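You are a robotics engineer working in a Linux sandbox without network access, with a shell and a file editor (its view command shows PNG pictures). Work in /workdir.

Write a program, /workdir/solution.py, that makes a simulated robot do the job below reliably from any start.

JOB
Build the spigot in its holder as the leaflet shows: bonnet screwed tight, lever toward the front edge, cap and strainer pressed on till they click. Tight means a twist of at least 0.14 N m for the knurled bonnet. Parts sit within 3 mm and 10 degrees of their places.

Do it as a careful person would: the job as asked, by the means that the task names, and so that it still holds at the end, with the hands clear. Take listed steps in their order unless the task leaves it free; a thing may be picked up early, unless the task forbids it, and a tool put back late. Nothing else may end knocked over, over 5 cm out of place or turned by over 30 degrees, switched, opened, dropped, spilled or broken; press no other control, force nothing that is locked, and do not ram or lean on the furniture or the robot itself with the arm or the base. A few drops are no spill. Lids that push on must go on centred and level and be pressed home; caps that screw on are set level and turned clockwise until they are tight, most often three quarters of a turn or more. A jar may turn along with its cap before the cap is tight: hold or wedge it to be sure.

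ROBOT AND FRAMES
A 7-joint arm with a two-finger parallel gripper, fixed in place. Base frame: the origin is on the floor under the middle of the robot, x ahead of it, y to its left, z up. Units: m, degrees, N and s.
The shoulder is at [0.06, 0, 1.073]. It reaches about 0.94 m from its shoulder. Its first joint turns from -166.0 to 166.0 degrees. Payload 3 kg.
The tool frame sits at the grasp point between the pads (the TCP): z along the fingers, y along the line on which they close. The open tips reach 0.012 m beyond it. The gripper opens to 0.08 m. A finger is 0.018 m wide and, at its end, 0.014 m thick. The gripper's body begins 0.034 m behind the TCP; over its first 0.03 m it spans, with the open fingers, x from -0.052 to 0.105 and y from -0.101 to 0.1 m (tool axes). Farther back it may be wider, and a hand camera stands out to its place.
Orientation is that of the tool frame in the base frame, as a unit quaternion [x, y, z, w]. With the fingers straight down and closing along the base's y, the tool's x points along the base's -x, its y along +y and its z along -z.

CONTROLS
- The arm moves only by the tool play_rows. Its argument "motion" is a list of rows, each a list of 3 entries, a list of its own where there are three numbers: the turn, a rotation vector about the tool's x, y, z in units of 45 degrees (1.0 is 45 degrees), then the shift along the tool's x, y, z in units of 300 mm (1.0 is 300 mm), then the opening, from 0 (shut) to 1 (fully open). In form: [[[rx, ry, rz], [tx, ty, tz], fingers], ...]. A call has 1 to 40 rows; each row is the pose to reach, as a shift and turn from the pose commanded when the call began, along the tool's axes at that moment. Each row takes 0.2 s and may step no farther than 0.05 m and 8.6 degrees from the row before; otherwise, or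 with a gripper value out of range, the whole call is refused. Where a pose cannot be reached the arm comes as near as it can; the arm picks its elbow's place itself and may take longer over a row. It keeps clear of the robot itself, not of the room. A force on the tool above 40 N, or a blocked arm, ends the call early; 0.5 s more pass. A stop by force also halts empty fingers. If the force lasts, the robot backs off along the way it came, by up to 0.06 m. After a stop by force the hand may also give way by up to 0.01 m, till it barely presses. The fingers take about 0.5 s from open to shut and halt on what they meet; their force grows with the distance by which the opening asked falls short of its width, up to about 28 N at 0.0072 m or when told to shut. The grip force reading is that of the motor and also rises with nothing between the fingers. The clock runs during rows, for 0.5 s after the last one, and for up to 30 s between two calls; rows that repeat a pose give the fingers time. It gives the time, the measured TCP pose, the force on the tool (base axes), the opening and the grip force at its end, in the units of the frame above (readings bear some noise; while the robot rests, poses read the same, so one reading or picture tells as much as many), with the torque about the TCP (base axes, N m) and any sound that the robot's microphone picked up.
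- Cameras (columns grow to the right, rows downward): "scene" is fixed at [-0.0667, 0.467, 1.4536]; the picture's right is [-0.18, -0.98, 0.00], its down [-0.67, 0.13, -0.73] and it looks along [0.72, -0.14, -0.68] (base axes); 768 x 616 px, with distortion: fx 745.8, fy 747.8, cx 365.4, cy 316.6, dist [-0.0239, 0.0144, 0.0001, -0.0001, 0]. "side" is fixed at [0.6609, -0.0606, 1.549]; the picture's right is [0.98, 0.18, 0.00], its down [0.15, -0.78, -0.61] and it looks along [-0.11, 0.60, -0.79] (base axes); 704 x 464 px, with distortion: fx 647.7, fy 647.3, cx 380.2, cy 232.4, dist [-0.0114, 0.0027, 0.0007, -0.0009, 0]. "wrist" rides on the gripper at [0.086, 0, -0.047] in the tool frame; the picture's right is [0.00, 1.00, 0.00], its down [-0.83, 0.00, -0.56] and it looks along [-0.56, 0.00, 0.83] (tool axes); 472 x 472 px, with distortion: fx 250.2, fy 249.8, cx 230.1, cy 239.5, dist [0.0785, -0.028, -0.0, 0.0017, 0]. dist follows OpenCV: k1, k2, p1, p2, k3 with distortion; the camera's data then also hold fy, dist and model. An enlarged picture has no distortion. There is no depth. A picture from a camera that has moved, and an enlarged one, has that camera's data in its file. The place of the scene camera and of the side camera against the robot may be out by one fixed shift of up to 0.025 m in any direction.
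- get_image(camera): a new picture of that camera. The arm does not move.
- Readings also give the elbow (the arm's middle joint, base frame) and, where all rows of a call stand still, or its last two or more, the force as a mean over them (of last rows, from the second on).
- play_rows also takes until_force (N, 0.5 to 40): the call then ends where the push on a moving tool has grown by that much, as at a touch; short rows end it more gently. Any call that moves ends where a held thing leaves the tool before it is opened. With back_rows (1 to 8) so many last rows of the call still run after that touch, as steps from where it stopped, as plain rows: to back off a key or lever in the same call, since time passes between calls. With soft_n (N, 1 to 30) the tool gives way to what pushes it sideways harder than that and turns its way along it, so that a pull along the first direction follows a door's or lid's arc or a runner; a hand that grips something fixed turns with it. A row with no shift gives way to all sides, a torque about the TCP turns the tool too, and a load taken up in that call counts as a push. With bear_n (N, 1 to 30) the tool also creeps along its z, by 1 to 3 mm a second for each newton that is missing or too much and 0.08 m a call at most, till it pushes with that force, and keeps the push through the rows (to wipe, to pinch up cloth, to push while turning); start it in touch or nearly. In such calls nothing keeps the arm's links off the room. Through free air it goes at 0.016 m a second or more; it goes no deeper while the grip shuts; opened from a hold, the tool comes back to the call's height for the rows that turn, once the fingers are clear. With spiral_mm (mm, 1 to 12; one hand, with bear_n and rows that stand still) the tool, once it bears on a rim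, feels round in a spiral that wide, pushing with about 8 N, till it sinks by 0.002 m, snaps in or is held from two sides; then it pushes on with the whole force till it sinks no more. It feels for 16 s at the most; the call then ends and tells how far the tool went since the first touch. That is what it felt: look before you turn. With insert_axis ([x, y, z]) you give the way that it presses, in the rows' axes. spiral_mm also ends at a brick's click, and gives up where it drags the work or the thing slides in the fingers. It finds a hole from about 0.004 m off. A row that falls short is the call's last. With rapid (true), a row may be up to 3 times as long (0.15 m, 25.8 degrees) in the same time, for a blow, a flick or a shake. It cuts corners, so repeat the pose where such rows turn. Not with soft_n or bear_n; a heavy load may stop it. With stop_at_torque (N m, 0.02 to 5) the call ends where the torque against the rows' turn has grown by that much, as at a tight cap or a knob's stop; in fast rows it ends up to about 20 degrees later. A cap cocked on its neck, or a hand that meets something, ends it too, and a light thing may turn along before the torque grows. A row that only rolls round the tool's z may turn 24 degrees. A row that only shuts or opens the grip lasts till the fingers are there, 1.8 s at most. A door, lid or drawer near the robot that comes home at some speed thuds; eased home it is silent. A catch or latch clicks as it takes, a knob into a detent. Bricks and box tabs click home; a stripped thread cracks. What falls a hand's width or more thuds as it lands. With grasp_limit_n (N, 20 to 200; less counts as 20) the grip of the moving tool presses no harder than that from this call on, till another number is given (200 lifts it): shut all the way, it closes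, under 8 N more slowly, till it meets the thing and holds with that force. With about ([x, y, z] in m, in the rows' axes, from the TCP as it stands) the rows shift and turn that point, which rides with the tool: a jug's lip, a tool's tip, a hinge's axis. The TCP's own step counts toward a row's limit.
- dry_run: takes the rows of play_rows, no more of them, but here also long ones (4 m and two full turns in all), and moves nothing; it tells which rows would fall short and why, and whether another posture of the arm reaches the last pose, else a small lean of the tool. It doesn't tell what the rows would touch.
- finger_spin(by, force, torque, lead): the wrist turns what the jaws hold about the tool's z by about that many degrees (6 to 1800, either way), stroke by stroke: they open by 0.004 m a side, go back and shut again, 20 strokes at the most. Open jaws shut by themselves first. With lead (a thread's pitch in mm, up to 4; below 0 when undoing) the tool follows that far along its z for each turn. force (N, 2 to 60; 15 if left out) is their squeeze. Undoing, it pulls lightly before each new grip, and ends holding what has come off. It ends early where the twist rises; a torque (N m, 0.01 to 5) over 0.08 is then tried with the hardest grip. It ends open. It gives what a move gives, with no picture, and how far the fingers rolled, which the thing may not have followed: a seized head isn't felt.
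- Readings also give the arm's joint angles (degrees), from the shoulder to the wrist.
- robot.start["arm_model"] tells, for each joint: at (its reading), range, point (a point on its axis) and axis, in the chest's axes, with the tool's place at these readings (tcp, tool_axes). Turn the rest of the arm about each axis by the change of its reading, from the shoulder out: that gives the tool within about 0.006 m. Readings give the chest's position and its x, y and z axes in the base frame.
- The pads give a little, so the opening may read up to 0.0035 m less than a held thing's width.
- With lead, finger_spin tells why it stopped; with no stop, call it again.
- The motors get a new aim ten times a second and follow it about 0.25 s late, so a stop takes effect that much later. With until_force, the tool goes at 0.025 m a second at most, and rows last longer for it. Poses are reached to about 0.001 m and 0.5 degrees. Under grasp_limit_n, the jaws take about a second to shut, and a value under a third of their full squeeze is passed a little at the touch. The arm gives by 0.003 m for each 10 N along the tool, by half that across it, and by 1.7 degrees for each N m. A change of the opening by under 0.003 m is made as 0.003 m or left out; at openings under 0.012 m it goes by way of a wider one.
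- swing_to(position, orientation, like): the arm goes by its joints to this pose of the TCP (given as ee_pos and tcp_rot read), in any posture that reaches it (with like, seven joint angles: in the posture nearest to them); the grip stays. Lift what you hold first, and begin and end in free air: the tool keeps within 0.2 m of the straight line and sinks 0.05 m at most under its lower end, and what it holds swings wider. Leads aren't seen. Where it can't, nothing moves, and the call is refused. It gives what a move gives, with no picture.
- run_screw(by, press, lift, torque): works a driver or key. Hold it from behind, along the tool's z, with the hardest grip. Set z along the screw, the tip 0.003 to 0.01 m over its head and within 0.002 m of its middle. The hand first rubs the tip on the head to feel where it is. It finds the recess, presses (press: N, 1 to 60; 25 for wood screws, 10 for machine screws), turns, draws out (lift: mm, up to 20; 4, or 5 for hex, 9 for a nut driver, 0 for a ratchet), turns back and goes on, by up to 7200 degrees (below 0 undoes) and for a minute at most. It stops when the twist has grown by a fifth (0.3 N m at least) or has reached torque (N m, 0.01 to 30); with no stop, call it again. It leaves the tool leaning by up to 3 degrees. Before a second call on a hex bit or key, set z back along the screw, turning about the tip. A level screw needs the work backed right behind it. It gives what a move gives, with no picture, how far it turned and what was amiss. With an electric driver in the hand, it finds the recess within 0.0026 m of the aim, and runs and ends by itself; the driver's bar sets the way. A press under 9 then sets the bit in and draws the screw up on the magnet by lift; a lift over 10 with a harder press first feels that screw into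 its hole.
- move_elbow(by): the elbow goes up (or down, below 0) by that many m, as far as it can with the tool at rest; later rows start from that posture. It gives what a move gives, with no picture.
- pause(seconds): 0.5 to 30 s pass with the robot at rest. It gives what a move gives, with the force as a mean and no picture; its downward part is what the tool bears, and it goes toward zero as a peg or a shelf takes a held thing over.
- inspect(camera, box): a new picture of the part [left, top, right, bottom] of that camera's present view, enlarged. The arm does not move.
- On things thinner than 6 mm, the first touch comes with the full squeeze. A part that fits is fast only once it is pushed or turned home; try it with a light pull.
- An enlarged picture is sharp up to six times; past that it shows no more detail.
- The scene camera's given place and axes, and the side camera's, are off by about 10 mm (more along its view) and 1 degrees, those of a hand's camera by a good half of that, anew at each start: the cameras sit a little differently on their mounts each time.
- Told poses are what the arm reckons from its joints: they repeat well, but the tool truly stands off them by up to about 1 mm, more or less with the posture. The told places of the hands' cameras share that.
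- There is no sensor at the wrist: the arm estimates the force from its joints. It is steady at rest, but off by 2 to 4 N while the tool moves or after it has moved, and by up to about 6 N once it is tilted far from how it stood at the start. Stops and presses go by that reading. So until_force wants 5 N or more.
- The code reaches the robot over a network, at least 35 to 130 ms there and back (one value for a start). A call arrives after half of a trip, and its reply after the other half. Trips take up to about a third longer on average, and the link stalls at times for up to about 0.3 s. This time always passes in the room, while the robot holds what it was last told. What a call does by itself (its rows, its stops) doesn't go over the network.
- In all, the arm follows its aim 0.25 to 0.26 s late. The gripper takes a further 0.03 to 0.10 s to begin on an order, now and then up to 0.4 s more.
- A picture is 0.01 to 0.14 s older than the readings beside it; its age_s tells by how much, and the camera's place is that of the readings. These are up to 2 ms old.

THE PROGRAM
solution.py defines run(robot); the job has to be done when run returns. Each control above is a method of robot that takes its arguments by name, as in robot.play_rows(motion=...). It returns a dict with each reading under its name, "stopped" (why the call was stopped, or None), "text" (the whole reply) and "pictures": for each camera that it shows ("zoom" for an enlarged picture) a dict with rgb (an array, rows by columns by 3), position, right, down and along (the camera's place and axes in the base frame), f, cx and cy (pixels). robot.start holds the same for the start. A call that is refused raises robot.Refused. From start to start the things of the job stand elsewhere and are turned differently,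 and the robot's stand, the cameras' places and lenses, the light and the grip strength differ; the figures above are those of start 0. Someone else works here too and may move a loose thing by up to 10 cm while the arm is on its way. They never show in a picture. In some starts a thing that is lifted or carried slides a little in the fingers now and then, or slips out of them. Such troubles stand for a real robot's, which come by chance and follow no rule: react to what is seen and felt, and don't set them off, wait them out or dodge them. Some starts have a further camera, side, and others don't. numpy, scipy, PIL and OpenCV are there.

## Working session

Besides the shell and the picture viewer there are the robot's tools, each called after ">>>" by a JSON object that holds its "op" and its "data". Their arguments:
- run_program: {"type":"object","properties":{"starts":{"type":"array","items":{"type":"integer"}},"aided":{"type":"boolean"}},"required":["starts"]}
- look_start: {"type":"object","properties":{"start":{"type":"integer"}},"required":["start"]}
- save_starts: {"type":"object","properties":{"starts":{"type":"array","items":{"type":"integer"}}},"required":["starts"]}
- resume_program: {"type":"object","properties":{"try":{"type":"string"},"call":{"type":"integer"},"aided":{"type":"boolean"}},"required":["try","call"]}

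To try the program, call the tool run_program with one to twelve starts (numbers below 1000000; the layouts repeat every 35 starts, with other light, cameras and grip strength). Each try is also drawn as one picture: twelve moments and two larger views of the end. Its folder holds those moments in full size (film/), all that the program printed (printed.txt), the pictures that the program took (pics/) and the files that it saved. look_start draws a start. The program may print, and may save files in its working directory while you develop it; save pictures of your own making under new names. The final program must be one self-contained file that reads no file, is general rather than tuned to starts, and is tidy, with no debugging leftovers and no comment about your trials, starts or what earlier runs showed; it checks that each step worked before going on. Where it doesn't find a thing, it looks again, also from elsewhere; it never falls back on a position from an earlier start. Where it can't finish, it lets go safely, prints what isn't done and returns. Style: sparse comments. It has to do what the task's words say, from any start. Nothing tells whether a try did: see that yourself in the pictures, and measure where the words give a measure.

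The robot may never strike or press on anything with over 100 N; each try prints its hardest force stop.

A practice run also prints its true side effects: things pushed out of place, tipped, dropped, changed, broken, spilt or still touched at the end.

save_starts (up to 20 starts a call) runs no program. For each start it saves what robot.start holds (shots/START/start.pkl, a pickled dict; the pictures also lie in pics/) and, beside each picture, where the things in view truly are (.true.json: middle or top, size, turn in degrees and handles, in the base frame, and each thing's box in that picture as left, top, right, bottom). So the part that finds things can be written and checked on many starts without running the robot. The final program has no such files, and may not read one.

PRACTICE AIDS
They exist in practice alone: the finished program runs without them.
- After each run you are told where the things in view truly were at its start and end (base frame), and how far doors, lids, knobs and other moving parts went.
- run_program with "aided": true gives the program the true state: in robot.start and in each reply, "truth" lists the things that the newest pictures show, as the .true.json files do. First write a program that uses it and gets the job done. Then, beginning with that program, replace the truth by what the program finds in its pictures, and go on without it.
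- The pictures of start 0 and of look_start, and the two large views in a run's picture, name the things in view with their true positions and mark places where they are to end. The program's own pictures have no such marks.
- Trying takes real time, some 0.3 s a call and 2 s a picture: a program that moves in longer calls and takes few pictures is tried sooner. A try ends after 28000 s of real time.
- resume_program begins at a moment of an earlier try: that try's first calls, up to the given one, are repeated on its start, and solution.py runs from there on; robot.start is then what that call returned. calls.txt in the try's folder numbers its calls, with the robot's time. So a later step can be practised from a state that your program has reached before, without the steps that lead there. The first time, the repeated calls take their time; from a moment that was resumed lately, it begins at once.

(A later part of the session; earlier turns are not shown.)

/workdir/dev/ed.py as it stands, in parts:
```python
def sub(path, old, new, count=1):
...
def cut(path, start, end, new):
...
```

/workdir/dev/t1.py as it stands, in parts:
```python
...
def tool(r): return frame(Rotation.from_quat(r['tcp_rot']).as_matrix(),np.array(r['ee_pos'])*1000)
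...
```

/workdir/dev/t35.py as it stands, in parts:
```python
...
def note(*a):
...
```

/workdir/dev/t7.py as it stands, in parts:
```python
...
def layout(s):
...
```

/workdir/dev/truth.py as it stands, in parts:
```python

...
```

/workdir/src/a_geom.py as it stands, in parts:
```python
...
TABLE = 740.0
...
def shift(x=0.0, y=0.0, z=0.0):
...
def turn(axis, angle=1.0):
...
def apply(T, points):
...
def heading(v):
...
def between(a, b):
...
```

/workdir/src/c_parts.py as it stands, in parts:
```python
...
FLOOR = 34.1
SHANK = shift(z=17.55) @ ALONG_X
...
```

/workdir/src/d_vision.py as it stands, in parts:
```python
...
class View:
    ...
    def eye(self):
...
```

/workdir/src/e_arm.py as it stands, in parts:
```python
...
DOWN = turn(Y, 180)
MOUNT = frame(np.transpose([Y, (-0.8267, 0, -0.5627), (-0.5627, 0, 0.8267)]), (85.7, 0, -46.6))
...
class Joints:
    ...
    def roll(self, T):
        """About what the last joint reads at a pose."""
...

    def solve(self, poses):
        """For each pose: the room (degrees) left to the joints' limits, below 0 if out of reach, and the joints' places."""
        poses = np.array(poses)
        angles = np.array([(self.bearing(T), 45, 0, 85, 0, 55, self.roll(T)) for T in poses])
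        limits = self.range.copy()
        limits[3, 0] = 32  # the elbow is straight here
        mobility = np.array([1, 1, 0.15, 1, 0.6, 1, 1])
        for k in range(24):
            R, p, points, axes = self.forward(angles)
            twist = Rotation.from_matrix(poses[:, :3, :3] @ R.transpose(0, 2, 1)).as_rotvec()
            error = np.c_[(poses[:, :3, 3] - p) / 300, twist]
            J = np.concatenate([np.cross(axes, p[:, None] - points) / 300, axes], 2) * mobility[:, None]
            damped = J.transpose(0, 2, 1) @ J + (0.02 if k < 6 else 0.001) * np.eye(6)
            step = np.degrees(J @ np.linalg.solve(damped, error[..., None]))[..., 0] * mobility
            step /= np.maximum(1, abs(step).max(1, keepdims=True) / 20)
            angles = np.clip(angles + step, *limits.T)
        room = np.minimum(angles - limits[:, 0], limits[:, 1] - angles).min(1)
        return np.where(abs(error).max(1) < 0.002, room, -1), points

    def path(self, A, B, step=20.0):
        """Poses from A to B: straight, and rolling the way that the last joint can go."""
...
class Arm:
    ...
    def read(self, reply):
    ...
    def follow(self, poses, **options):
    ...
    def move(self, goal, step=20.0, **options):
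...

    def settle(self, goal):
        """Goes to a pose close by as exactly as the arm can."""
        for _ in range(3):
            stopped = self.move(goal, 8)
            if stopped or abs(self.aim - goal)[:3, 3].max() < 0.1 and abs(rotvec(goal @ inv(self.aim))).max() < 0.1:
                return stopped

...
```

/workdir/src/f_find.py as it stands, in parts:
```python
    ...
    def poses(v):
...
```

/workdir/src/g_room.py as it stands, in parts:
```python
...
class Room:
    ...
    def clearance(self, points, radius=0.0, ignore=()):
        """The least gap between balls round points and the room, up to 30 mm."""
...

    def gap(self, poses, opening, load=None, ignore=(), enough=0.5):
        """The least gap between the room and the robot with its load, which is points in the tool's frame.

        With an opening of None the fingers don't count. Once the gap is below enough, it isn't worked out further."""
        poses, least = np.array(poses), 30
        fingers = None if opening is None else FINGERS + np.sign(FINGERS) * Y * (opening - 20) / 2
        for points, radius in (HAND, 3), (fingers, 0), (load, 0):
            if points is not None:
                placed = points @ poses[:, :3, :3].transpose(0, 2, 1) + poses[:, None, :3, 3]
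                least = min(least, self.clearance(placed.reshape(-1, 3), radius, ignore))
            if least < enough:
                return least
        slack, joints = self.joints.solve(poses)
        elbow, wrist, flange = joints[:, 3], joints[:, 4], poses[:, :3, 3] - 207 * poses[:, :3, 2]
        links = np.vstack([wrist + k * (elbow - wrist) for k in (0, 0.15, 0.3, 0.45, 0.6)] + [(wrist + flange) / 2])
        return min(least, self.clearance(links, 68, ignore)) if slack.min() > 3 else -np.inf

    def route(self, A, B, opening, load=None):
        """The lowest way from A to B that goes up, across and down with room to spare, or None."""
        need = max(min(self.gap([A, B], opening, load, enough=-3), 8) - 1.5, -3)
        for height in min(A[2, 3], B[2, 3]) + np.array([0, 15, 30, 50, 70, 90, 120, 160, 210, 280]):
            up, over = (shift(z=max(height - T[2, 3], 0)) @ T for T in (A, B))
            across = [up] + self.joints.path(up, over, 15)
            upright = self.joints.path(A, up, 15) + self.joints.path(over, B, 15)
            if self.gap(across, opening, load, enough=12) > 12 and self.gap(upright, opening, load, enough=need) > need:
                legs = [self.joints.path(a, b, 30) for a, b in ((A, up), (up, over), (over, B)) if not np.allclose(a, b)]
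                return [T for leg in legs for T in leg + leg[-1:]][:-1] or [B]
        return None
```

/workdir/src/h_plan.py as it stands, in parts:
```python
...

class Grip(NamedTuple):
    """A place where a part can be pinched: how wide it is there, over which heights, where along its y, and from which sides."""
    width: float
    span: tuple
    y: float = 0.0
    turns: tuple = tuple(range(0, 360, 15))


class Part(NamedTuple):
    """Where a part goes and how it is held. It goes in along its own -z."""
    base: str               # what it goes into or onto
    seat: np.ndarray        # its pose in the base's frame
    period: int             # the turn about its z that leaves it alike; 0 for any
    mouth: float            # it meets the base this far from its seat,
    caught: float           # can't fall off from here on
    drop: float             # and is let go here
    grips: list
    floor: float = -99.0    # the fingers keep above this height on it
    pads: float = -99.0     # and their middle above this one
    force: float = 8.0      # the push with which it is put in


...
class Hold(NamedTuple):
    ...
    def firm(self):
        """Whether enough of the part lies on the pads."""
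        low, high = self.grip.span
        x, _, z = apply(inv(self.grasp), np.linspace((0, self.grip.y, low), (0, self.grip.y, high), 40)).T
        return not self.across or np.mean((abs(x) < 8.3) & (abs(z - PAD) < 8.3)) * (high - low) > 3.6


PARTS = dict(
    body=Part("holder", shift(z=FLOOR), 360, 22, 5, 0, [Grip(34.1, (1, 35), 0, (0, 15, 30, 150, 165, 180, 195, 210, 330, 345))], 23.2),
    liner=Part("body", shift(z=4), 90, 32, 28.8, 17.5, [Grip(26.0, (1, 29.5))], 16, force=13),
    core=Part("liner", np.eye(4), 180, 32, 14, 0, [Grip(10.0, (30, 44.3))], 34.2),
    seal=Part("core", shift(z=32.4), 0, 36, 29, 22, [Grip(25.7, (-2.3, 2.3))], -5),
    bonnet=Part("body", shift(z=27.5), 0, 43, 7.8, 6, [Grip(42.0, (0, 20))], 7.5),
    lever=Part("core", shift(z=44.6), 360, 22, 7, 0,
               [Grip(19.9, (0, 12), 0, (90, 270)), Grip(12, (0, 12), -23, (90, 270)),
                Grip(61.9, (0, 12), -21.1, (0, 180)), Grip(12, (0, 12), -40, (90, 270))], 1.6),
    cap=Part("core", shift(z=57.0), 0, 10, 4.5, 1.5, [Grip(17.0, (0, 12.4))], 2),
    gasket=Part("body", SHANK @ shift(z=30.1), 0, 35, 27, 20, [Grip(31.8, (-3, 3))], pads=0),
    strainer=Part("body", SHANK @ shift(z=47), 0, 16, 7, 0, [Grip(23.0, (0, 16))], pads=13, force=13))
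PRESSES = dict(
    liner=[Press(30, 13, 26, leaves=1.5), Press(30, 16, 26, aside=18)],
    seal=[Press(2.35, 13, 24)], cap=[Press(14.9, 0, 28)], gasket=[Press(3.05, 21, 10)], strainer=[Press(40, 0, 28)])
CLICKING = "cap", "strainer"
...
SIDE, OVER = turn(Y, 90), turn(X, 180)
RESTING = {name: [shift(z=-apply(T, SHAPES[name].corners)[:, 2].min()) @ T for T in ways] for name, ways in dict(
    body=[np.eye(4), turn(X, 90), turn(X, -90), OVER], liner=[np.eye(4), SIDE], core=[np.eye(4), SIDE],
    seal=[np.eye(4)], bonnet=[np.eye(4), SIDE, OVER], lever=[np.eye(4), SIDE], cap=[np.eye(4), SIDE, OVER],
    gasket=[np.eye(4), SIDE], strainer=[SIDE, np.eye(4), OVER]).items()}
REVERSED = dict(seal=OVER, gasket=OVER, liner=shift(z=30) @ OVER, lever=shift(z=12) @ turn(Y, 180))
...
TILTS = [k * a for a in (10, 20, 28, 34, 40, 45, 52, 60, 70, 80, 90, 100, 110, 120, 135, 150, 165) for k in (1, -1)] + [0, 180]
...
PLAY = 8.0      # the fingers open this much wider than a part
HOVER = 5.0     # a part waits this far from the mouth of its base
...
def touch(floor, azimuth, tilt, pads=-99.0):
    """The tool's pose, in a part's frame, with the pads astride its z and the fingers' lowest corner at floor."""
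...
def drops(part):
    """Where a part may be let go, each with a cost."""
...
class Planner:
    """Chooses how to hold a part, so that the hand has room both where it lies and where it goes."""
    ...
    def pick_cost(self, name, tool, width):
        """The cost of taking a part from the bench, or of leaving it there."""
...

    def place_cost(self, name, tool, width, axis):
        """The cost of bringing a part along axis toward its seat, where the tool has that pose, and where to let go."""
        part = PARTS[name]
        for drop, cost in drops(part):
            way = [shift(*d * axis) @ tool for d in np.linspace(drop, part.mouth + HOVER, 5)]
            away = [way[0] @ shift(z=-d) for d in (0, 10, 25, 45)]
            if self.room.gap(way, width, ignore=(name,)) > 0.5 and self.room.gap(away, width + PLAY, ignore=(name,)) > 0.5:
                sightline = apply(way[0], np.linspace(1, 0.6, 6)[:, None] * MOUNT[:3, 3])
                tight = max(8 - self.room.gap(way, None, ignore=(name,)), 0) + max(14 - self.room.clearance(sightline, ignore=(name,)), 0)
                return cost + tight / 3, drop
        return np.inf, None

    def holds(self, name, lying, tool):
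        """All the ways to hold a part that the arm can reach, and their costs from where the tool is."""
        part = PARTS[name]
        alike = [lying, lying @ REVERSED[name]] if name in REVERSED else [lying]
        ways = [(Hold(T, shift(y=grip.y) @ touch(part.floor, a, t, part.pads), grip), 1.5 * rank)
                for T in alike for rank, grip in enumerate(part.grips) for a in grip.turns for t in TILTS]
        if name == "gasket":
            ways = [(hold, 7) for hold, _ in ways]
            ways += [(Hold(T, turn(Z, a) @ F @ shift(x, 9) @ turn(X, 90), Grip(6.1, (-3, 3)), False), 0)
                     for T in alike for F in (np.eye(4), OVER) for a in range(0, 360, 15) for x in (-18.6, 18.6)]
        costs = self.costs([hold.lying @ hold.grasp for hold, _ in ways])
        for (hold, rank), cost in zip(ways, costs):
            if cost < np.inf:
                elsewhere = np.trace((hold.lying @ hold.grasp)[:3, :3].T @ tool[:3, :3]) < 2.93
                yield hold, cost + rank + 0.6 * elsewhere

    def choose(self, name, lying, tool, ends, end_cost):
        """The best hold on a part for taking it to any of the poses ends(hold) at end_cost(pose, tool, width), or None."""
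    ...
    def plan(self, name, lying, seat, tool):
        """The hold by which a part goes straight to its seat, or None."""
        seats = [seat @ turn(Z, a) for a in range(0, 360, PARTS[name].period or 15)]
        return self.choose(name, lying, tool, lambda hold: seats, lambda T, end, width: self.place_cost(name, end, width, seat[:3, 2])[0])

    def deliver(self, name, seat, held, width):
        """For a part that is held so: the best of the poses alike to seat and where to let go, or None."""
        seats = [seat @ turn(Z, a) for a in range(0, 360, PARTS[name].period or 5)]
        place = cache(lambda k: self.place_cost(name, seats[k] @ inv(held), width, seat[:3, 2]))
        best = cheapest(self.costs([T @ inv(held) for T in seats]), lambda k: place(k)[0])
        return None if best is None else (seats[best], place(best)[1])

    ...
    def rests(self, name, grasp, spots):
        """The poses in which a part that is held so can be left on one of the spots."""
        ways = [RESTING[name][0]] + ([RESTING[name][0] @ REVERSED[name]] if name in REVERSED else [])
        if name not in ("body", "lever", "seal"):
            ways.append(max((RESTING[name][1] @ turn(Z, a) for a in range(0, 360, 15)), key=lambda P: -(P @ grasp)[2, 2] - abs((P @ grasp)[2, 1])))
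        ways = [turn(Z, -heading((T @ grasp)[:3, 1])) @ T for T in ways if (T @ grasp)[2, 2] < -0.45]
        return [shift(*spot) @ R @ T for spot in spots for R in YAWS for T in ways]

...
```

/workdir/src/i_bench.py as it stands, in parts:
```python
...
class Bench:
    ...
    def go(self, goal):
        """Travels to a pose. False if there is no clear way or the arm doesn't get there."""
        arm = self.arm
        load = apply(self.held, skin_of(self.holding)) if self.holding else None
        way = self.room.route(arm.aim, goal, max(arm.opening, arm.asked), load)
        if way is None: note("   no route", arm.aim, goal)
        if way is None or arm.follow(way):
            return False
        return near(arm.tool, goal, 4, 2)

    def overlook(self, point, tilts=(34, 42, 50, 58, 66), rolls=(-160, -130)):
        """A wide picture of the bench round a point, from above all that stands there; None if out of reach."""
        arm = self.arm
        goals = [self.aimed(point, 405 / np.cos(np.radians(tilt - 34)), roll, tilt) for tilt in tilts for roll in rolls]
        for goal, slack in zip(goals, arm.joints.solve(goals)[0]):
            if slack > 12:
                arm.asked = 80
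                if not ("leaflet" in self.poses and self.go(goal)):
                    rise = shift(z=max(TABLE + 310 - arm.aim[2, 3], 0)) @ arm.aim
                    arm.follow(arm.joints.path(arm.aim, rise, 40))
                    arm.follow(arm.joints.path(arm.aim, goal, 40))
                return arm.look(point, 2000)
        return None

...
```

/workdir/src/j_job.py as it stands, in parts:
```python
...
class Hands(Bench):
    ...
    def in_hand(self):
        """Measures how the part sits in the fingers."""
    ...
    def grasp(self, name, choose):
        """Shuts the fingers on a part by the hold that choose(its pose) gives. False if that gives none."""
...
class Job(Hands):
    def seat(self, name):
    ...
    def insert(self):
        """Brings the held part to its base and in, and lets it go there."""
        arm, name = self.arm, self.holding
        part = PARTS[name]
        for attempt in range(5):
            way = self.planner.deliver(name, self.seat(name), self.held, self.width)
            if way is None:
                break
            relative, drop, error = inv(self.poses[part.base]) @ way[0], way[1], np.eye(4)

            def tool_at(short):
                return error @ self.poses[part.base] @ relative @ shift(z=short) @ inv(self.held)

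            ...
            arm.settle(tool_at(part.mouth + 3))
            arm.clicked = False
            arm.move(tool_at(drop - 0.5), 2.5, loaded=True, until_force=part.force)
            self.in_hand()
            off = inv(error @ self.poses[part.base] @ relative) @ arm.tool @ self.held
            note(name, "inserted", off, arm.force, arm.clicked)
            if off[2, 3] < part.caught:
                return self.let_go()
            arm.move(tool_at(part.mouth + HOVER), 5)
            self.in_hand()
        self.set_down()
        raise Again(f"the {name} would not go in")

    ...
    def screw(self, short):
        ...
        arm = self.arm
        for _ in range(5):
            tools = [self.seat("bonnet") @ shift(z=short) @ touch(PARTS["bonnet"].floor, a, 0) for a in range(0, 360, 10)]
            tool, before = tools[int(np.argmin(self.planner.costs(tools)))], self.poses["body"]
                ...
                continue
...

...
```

```bash
cd /workdir && pkill -f t35.py; cat > /tmp/e1.py <<'EOF'
exec(open('dev/ed.py').read())
# --- arm posture
sub('src/e_arm.py', '''    def solve(self, poses):
        """For each pose: the room (degrees) left to the joints' limits, below 0 if out of reach, and the joints' places."""''',
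'''    def solve(self, poses):
        """For each pose: the room (degrees) left to the joints' limits, below 0 if out of reach, their places and their angles."""''')
sub('src/e_arm.py', '''room, -1), points
''', '''room, -1), points, angles
''')
sub('src/e_arm.py', '''    def settle(self, goal):''', '''    def swing(self, goal):
        """Goes to a pose high up by the joints, which puts the elbow on top."""
        with suppress(self.robot.Refused):
            self.read(self.robot.swing_to(position=((goal[:3, 3] - self.bias) / 1000).tolist(),
                                          orientation=Rotation.from_matrix(goal[:3, :3]).as_quat().tolist(),
                                          like=self.joints.solve([goal])[2][0].tolist()))
            self.aim = self.tool
        self.move(goal, 40)

    def raise_elbow(self):
        """The arm chooses its own posture, and that may drift away from the one that is reckoned with."""
        sag = self.joints.solve([self.tool])[1][0, 3, 2] - 1000 * self.reply["elbow"][2]
        if sag > 70:
            self.read(self.robot.move_elbow(by=sag / 1000))
            note("   elbow raised", sag, self.reply["joint angles"])

    def settle(self, goal):''')
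sub('src/i_bench.py', '''                    rise = shift(z=max(TABLE + 310 - arm.aim[2, 3], 0)) @ arm.aim
                    arm.follow(arm.joints.path(arm.aim, rise, 40))
                    arm.follow(arm.joints.path(arm.aim, goal, 40))
''', '''                    arm.move(shift(z=max(TABLE + 310 - arm.aim[2, 3], 0)) @ arm.aim, 40)
                    arm.swing(goal)
''')
sub('src/i_bench.py', '''        arm = self.arm
        load = apply(self.held''', '''        arm = self.arm
        arm.raise_elbow()
        load = apply(self.held''')
# --- routes
sub('src/g_room.py', '''    def gap(self, poses, opening, load=None, ignore=(), enough=0.5):''', '''    def gap(self, poses, opening, load=None, ignore=(), enough=0.5, spare=3):''')
sub('src/g_room.py', '''        With an opening of None the fingers don't count. Once the gap is below enough, it isn't worked out further."""''',
'''        With an opening of None the fingers don't count. Once the gap is below enough, it isn't worked out further.
        There is no gap unless the joints keep spare degrees from their limits."""''')
sub('src/g_room.py', '''        slack, joints = self.joints.solve(poses)''', '''        slack, joints, _ = self.joints.solve(poses)''')
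sub('src/g_room.py', '''if slack.min() > 3 else''', '''if slack.min() > spare else''')
sub('src/g_room.py', '''enough=-3), 8) - 1.5, -3)''', '''enough=-3, spare=-2), 8) - 1.5, -3)''')
sub('src/g_room.py', '''            if self.gap(across, opening, load, enough=12) > 12 and self.gap(upright, opening, load, enough=need) > need:''',
'''            if self.gap(across, opening, load, enough=12) > 12 and self.gap(upright, opening, load, enough=need, spare=-2) > need:''')
# --- grips
cut('src/h_plan.py', 'class Grip(', 'class Part(', '''class Grip(NamedTuple):
    """A place where a part can be pinched."""
    width: float
    span: tuple             # the heights over which it is so wide
    floor: float = -99.0    # the fingers keep above this height,
    pads: float = -99.0     # and their middle above this one
    turns: tuple = tuple(range(0, 360, 15))
    at: tuple = (0, 0)
    cost: float = 0.0


''')
sub('src/h_plan.py', '''    floor: float = -99.0    # the fingers keep above this height on it
    pads: float = -99.0     # and their middle above this one
    force''', '''    force''')
sub('src/h_plan.py', '''np.linspace((0, self.grip.y, low), (0, self.grip.y, high), 40)''', '''np.linspace((*self.grip.at, low), (*self.grip.at, high), 40)''')
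cut('src/h_plan.py', 'PARTS = dict(', 'PRESSES = dict(', '''PARTS = dict(
    body=Part("holder", shift(z=FLOOR), 360, 22, 5, 0,
              [Grip(34.1, (1, 35), 23.2, turns=(0, 15, 30, 150, 165, 180, 195, 210, 330, 345)),
               Grip(44.1, (25.6, 34), 26.3, turns=(90, 270), at=(5, 0), cost=8)]),
    liner=Part("body", shift(z=4), 90, 32, 28.8, 17.5, [Grip(26.0, (1, 29.5), 16)], force=13),
    core=Part("liner", np.eye(4), 180, 32, 14, 0, [Grip(10.0, (30, 44.3), 34.2)]),
    seal=Part("core", shift(z=32.4), 0, 36, 29, 22, [Grip(25.7, (-2.3, 2.3), -5)]),
    bonnet=Part("body", shift(z=27.5), 0, 43, 7.8, 6, [Grip(42.0, (0, 20), 7.5)]),
    lever=Part("core", shift(z=44.6), 360, 22, 7, 0,
               [Grip(width, (0, 12), 1.6, turns=(a, a + 180), at=(0, y), cost=1.5 * k)
                for k, (width, a, y) in enumerate([(19.9, 90, 0), (12, 90, -23), (61.9, 0, -21.1), (12, 90, -40)])]),
    cap=Part("core", shift(z=57.0), 0, 10, 4.5, 1.5, [Grip(17.0, (0, 12.4), 2)]),
    gasket=Part("body", SHANK @ shift(z=30.1), 0, 35, 27, 20, [Grip(31.8, (-3, 3), pads=0, cost=3)]),
    strainer=Part("body", SHANK @ shift(z=47), 0, 16, 7, 0, [Grip(23.0, (0, 16), pads=13)], force=13))
''')
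sub('src/h_plan.py', '''gasket=[np.eye(4), SIDE], strainer''', '''gasket=[SIDE, np.eye(4)], strainer''')
sub('src/h_plan.py', '''        ways = [(Hold(T, shift(y=grip.y) @ touch(part.floor, a, t, part.pads), grip), 1.5 * rank)
                for T in alike for rank, grip in enumerate(part.grips) for a in grip.turns for t in TILTS]
        if name == "gasket":
            ways = [(hold, 7) for hold, _ in ways]
            ways += [(Hold(T, turn(Z, a) @ F @ shift(x, 9) @ turn(X, 90), Grip(6.1, (-3, 3)), False), 0)
                     for T in alike for F in (np.eye(4), OVER) for a in range(0, 360, 15) for x in (-18.6, 18.6)]
        costs = self.costs([hold.lying @ hold.grasp for hold, _ in ways])
        for (hold, rank), cost in zip(ways, costs):
            if cost < np.inf:
                elsewhere = np.trace((hold.lying @ hold.grasp)[:3, :3].T @ tool[:3, :3]) < 2.93
                yield hold, cost + rank + 0.6 * elsewhere
''', '''        ways = [Hold(T, shift(*grip.at) @ touch(grip.floor, a, t, grip.pads), grip)
                for T in alike for grip in PARTS[name].grips for a in grip.turns for t in TILTS]
        if name == "gasket":
            ways += [Hold(lying, turn(Z, a) @ F @ shift(x, 6) @ turn(X, 90), Grip(6.1, (-3, 3)), False)
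                     for F in (np.eye(4), OVER) for a in range(0, 360, 15) for x in (-19.4, 19.4)]
        for hold, cost in zip(ways, self.costs([hold.lying @ hold.grasp for hold in ways])):
            if cost < np.inf:
                elsewhere = np.trace((hold.lying @ hold.grasp)[:3, :3].T @ tool[:3, :3]) < 2.93
                yield hold, cost + hold.grip.cost + 0.6 * elsewhere
''')
sub('src/h_plan.py', '''        part = PARTS[name]
        alike = [lying''', '''        alike = [lying''')
cut('src/h_plan.py', '    def place_cost(', '    def holds(', '''    def place_cost(self, name, tool, width, axis, need):
        """The cost of bringing a part along axis toward its seat, where the tool has that pose, and where to let go."""
        part = PARTS[name]
        for drop, cost in drops(part):
            way = [shift(*d * axis) @ tool for d in np.linspace(drop, part.mouth + HOVER, 5)]
            away = [way[0] @ shift(z=-d) for d in (0, 10, 25, 45)]
            gap = self.room.gap(way, width, ignore=(name,), enough=need)
            if gap > need and (gap := min(gap, self.room.gap(away, width + PLAY, ignore=(name,), enough=need))) > need:
                sightline = apply(way[0], np.linspace(1, 0.6, 6)[:, None] * MOUNT[:3, 3])
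                tight = max(8 - self.room.gap(way, None, ignore=(name,)), 0) + max(14 - self.room.clearance(sightline, ignore=(name,)), 0)
                return cost + tight / 3 + 2 * max(1.5 - gap, 0), drop
        return np.inf, None

''')
sub('src/h_plan.py', '''        return self.choose(name, lying, tool, lambda hold: seats, lambda T, end, width: self.place_cost(name, end, width, seat[:3, 2])[0])''',
'''        # Squeezed across, the gasket's bore binds on the shank.
        return self.choose(name, lying, tool, lambda hold: [] if name == "gasket" and hold.across else seats,
                           lambda T, end, width: self.place_cost(name, end, width, seat[:3, 2], 0.6)[0])''')
sub('src/h_plan.py', '''seats[k] @ inv(held), width, seat[:3, 2]))''', '''seats[k] @ inv(held), width, seat[:3, 2], 0))''')
cut('src/h_plan.py', '''        ways = [RESTING[name][0]] + (''', '''        ways = [turn(Z, -heading(''', '''        ways = []
        for T in RESTING[name][:1 if name in ("body", "lever", "gasket") else 2]:
            if abs(T[2, 2]) > 0.5:
                ways += [T, T @ REVERSED[name]] if name in REVERSED else [T]
            else:
                ways.append(max((T @ turn(Z, a) for a in range(0, 360, 5)), key=lambda P: -(P @ grasp)[2, 2] - abs((P @ grasp)[2, 1])))
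''')
sub('src/j_job.py', 'touch(PARTS["bonnet"].floor, a, 0)', 'touch(PARTS["bonnet"].grips[0].floor, a, 0)')
sub('src/j_job.py', '''            arm.move(tool_at(part.mouth + HOVER), 5)
            self.in_hand()''', '''            arm.move(shift(*(part.mouth + HOVER + 3 - off[2, 3]) * self.seat(name)[:3, 2]) @ arm.tool, 5)
            self.in_hand()''')
EOF
python3 /tmp/e1.py && grep -n "solve(" src/*.py dev/t7.py && grep -n "RESTING\[" src/*.py && export OMP_NUM_THREADS=1 && (python3 dev/t7.py 0 2 4 6 8 10 12 14 16 18 20 22 24 26 28 30 32 34 > /tmp/a.txt 2>&1 & python3 dev/t7.py 1 3 5 7 9 11 13 15 17 19 21 23 25 27 29 31 33 > /tmp/b.txt 2>&1; wait; sort -n /tmp/a.txt /tmp/b.txt)
```

```text
src/d_vision.py:144:            T = nudge(T, free @ np.linalg.solve(A, b), about)
src/e_arm.py:45:    def solve(self, poses):
src/e_arm.py:58:            step = np.degrees(J @ np.linalg.solve(damped, error[..., None]))[..., 0] * mobility
src/e_arm.py:118:                                          like=self.joints.solve([goal])[2][0].tolist()))
src/e_arm.py:124:        sag = self.joints.solve([self.tool])[1][0, 3, 2] - 1000 * self.reply["elbow"][2]
src/g_room.py:47:        slack, joints, _ = self.joints.solve(poses)
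src/h_plan.py:143:            slack = self.room.joints.solve(poses[fair])[0]
src/i_bench.py:48:        for goal, slack in zip(goals, arm.joints.solve(goals)[0]):
src/h_plan.py:88:        return [turn(Z, a) @ tip @ frame(T[:3, :3], 0 * X) for T in RESTING[name] for tip in tips for a in range(0, 360, 12)]
src/h_plan.py:237:        for T in RESTING[name][:1 if name in ("body", "lever", "gasket") else 2]:
src/h_plan.py:247:        toppled = abs(abs(T[2, 2]) - abs(RESTING[name][0][2, 2])) > 0.5
src/i_bench.py:185:            for T in RESTING[name][:None if name in self.fallen else 1]:
0 bod 0>0|lin 10>10 p0|cor 0>0|sea 0>0 p0|bon 0>0|lev 0>0|cap 10>10 p0|gasket NONE p20|str 13>11 p0 10s
1 bod 0>0|lin 0>0 p0|cor 0>0|sea 20>20 p0|bon 0>0|lev 0>0w12|cap 0>0 p0|gas 15>20w6 p20|str 13>11 p0 8s
2 bod 0>0|lin 0>0 p0|cor 0>0|sea 0>0 p0|bon 0>0|lev 0>0|cap 0>0 p0|gas 0>20w6 p20|str 13>11 p0 11s
3 bod 0>0|lin 0>0 p0|cor 34>34|sea 20>20 p0|bon 10>10|lev 10>10|cap 0>0 p0|gasket NONE p25|str 13>11 p0 8s
4 bod 0>0|lin 0>0 p0|cor 0>0|seal NONE p0|bon 0>0|lev 0>0w12|cap 0>0 p0|gasket NONE p25|strainer NONE p0 8s
5 bod 0>0|lin 0>0 p0|cor 0>0|sea 20>20 p0|bon 10>10|lev 0>0|cap 20>20 p0|gasket NONE p25|str 3>5d2 p0 17s
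6 bod 0>0|lin 0>0 p0|cor 0>0|sea 0>0 p0|bon 0>0|lev 0>0|cap 0>0 p0|gas 15>20w6 p20|str 13>11 p0 10s
7 bod 0>0|lin 0>0 p0|cor 0>0|sea 10>10 p0|bon 20>20|lev 0>0|cap 0>0 p0|gas 0>20w6 p20|str 13>11 p0 25s
8 bod 0>0|lin 0>0 p0|cor 0>0|sea 28>28 p0|bon 0>0|lev 0>0|cap 0>0 p0|gas 30>15w6 p25|str 3>5d2 p0 9s
9 bod 0>0|lin 0>0 p0|cor 0>0|sea 0>0 p0|bon 0>0|lev 0>0w62|cap 0>0 p0|gas 15>20w6 p20|str 13>11 p0 7s
10 bod 0>0|lin 0>0 p0|cor 0>0|sea 0>0 p0|bon 0>0|lev 0>0w62|cap 0>0 p0|gasket NONE p20|str 13>11 p0 9s
11 bod 0>0|lin 0>0 p0|cor 0>0|sea 0>0 p0|bon 10>10|lev 0>0|cap 10>10 p0|gasket NONE p20|str 13>11 p0 11s
12 bod 0>0|lin 10>10 p0|cor 0>0|sea 0>0 p0|bon 0>0|lev 0>0|cap 0>0 p0|gas 0>20w6 p20|str 13>11 p0 12s
13 bod 0>0|lin 10>10 p0|cor 0>0|sea 10>10 p0|bon 0>0|lev 0>0|cap 0>0 p0|gasket NONE p25|str 13>11 p15 15s
14 bod 0>0|lin 0>0 p0|cor 0>0|sea 28>28 p0|bon 0>0|lev 0>0|cap 0>0 p0|gasket NONE p20|str 13>11 p0 10s
15 bod 10>10|lin 0>0 p0|cor 0>0|sea 28>28 p0|bon 10>10|lev 0>0w12|cap 0>0 p0|gas 30>15w6 p25|strainer NONE p0 19s
16 bod 0>0|lin 20>20 p0|cor 34>34|sea 10>10 p0|bon 10>10|lev 0>0w62|cap 0>0 p0|gas 0>15w6 p20|str 13>11 p0 15s
17 bod 0>0|lin 0>0 p0|cor 0>0|sea 34>34 p0|bon 0>0|lev 0>0|cap 10>10 p0|gas 30>20w6 p25|str 7>46 p10 14s
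18 bod 0>0|lin 10>10 p0|cor 0>0|sea 0>0 p0|bon 0>0|lev 0>0|cap 0>0 p0|gas 0>20w6 p30|str 13>11 p0 10s
19 bod 0>0|lin 0>0 p0|cor 0>0|sea 0>0 p0|bon 0>0|lev 0>0|cap 0>0 p0|gas 0>20w6 p20|str 13>11 p0 8s
20 bod 0>0|lin 0>0 p0|cor 0>0|seal NONE p0|bon 0>0|lev 10>10|cap 0>0 p0|gas 30>20w6 p20|str 3>5d2 p0 10s
21 bod 0>0|lin 28>28 p0|cor 0>0|seal NONE p0|bon 0>0|lev 20>20|cap 0>0 p0|gasket NONE p25|str 3>5d2 p15 9s
22 bod 0>0|lin 0>0 p0|cor 0>0|seal NONE p0|bon 0>0|lev 0>0w62|cap 0>0 p0|gasket NONE p10|strainer NONE p15 6s
23 bod 0>0|lin 0>0 p0|cor 0>0|sea 10>10 p0|bon 0>0|lev 10>10w12|cap 0>0 p0|gas 0>20w6 p20|str 13>11 p0 9s
24 bod 0>0|lin 0>0 p0|cor 0>0|sea 0>0 p0|bon 10>10|lev 0>0|cap 0>0 p0|gas 0>20w6 p20|str 13>11 p0 16s
25 bod 0>0|lin 0>0 p0|cor 0>0|seal NONE p0|bon 0>0|lev 0>0|cap 0>0 p0|gasket NONE p25|strainer NONE p0 6s
26 bod 0>0|lin 0>0 p0|cor 0>0|sea 0>0 p0|bon 0>0|lev 0>0|cap 0>0 p0|gas 0>20w6 p20|str 13>11 p0 11s
27 bod 0>0|lin 10>10 p0|cor 0>0|sea 0>0 p0|bon 10>10|lev 10>10w12|cap 0>0 p0|gas 0>20w6 p20|str 13>11 p0 12s
28 bod 0>0|lin 0>0 p0|cor 0>0|sea 20>20 p0|bon 10>10|lev 10>10w62|cap 0>0 p0|gas 15>20w6 p20|str 3>5d2 p0 18s
29 bod 0>0|lin 0>0 p0|cor 0>0|sea 10>10 p0|bon 0>0|lev 10>10|cap 0>0 p0|gas 0>15w6 p20|str 13>11 p0 7s
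30 bod 0>0|lin 0>0 p0|cor 0>0|sea 10>10 p0|bon 0>0|lev 0>0|cap 0>0 p0|gas 0>20w6 p20|str 13>11 p0 10s
31 bod 28>28|lin 0>0 p0|cor 0>0|sea 20>20 p0|bonnet NONE|lev 0>0w62|cap 0>0 p0|gasket NONE p25|str 13>11 p0 12s
32 bod 0>0|lin 0>0 p0|cor 20>20|sea 34>34 p0|bon 20>20|lev 0>0w12|cap 0>0 p0|gasket NONE p36|strainer NONE p15 15s
33 bod 10>10|lin 0>0 p0|cor 0>0|sea 20>20 p0|bon 0>0|lev 0>0|cap 0>0 p0|gasket NONE p20|str 3>5d2 p0 8s
34 bod 0>0|lin 10>10 p0|cor 0>0|sea 20>20 p0|bon 10>10|lev 0>0|cap 0>0 p0|gas 30>15w6 p25|strainer NONE p0 16s
```

```bash
cd /workdir && cat > dev/t37.py <<'EOF'
__name__='x'
exec(open('dev/t7.py').read())
for s in map(int,sys.argv[1:]):
    room=layout(s); pl=Planner(room)
    for n,p in PARTS.items():
        seat=room.poses[p.base]@p.seat
        if n=='gasket': break
        room.poses[n]=seat
    H=room.poses['holder']
    print(s,'rest in holder',(inv(H)@room.poses['rest'])[:2,3].round(),round(heading((inv(H)@room.poses['rest'])[:3,0])),'leaflet',(inv(H)@room.poses['leaflet'])[:2,3].round() if 'leaflet' in room.poses else None, 'reach',norm(room.poses['gasket'][:3,3]-room.joints.shoulder).round(), 'bearing',round(heading(room.poses['gasket'][:3,3]-room.joints.shoulder)-heading(H[:3,0])))
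    seats=[seat@turn(Z,a) for a in range(0,360,15)]
    for h,c in pl.holds(n,room.poses[n],DOWN):
        if h.across: continue
        T=h.lying@h.grasp
        pc=[round(pl.pick_cost(n,T@shift(z=z),h.width),1) for z in (0,-2.9,-5)]
        cs=pl.costs([S@h.grasp for S in seats])
        pp=[(round(between(-Z,(S@h.grasp)[:3,2])),round(pl.place_cost(n,S@h.grasp@shift(z=-2.9),h.width,seat[:3,2],0.6)[0]+c2,1)) for S,c2 in zip(seats,cs) if c2<np.inf]
        g=apply(inv(h.grasp),(0,0,0))
        print('   lean %.0f roll %.0f'%(between(-Z,T[:3,2]),room.joints.roll(T)),'cost %.1f'%c,g.round(),'pick',[float(x) for x in pc],'place',[(a,float(b)) for a,b in pp if b<np.inf])
EOF
OMP_NUM_THREADS=1 python3 dev/t37.py 0 13 2>&1 | cut -c1-200
```

```text
0 rest in holder [160. -27.] 15 leaflet None reach 779.0 bearing 73
   lean 15 roll -28 cost 1.6 [19. -0.  6.] pick [inf, inf, inf] place []
   lean 15 roll -30 cost 1.3 [-19.  -0.   6.] pick [0.0, 0.0, 0.0] place []
   lean 0 roll -30 cost 0.6 [19. -0.  6.] pick [0.9, 0.0, 0.0] place []
   lean 0 roll -32 cost 0.6 [-19.  -0.   6.] pick [0.2, 0.2, 0.1] place []
   lean 15 roll -33 cost 1.3 [19. -0.  6.] pick [0.0, 0.0, 0.0] place []
   lean 15 roll -35 cost 1.3 [-19.  -0.   6.] pick [inf, 0.6, 0.5] place []
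   lean 30 roll -35 cost 2.4 [19. -0.  6.] pick [0.6, 0.0, 0.0] place []
   lean 30 roll -37 cost 2.4 [-19.  -0.   6.] pick [inf, inf, inf] place []
   lean 45 roll -38 cost 4.0 [19. -0.  6.] pick [inf, inf, inf] place []
   lean 45 roll -39 cost 4.0 [-19.  -0.   6.] pick [inf, inf, inf] place []
   lean 60 roll -40 cost 5.8 [19. -0.  6.] pick [inf, inf, inf] place []
   lean 60 roll -41 cost 5.8 [-19.  -0.   6.] pick [inf, inf, inf] place []
13 rest in holder [144. -57.] 3 leaflet None reach 837.0 bearing 46
   lean 30 roll 126 cost 4.7 [19. -0.  6.] pick [inf, inf, inf] place []
   lean 30 roll 128 cost 5.4 [-19.  -0.   6.] pick [0.0, 0.0, 0.0] place []
   lean 45 roll 123 cost 6.2 [19. -0.  6.] pick [inf, inf, inf] place []
   lean 45 roll 125 cost 6.2 [-19.  -0.   6.] pick [3.5, 2.7, 2.2] place []
   lean 60 roll 121 cost 7.9 [19. -0.  6.] pick [inf, inf, inf] place []
   lean 60 roll 123 cost 8.0 [-19.  -0.   6.] pick [inf, inf, inf] place []
   lean 0 roll -46 cost 2.1 [19. -0.  6.] pick [0.0, 0.0, 0.0] place []
   lean 0 roll -48 cost 0.6 [-19.  -0.   6.] pick [0.2, 0.2, 0.1] place []
   lean 15 roll -49 cost 1.3 [19. -0.  6.] pick [0.0, 0.0, 0.0] place []
   lean 15 roll -51 cost 1.3 [-19.  -0.   6.] pick [inf, 0.6, 0.5] place []
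   lean 30 roll -52 cost 2.4 [19. -0.  6.] pick [0.6, 0.0, 0.0] place []
   lean 30 roll -54 cost 2.5 [-19.  -0.   6.] pick [inf, inf, inf] place []
   lean 45 roll -55 cost 4.0 [19. -0.  6.] pick [inf, inf, inf] place []
   lean 45 roll -57 cost 4.0 [-19.  -0.   6.] pick [inf, inf, inf] place []
   lean 60 roll -57 cost 5.8 [19. -0.  6.] pick [inf, inf, inf] place []
   lean 60 roll -59 cost 5.8 [-19.  -0.   6.] pick [inf, inf, inf] place []
```

```bash
cd /workdir && cat > dev/t38.py <<'EOF'
__name__='x'
exec(open('dev/t7.py').read())
for s in map(int,sys.argv[1:]):
    room=layout(s); pl=Planner(room)
    for n,p in PARTS.items():
        seat=room.poses[p.base]@p.seat
        if n=='gasket': break
        room.poses[n]=seat
    for k in list(room.poses):
        if k in('rest','strainer','gasket','leaflet'): del room.poses[k]
    H=room.poses['holder']
    for x,z in [(19.4,6),(19.4,9),(19.4,12),(18.6,15),(16,19),(12,21),(8,22.4),(0,22.4)]:
      for drop in (20,23.5):
        out=[]
        for F in (np.eye(4),OVER):
          for sx in (-1,1):
            for a in range(0,360,10):
                tool=seat@turn(Z,a)@F@shift(sx*x,z)@turn(X,90)
                if pl.costs([tool])[0]==np.inf: continue
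                way=[shift(*d*seat[:3,2])@tool for d in np.linspace(drop,40,5)]; away=[way[0]@shift(z=-d) for d in (0,10,25,45)]
                g=min(room.gap(way,6.1),room.gap(away,14.1))
                if g>0: out.append((round(np.degrees(np.arctan2((inv(H)@tool)[1,2],-tool[2,2]))),int(apply(inv(tool),apply(seat,(0,0,0)))[0]>0),round(g,1),round(room.gap(way,None),1)))
        print(s,x,z,drop,' '.join('%d%s:%.1f/%.1f'%(a,'+' if b else '-',c,d) for a,b,c,d in sorted(out)))
EOF
OMP_NUM_THREADS=1 python3 dev/t38.py 0 2>&1 | cut -c1-260
```

```text
0 19.4 6 20 
0 19.4 6 23.5 
0 19.4 9 20 
0 19.4 9 23.5 
0 19.4 12 20 
0 19.4 12 23.5 
0 18.6 15 20 
0 18.6 15 23.5 
0 16 19 20 
0 16 19 23.5 
0 12 21 20 
0 12 21 23.5 
0 8 22.4 20 
0 8 22.4 23.5 
0 0 22.4 20 
0 0 22.4 23.5 
```

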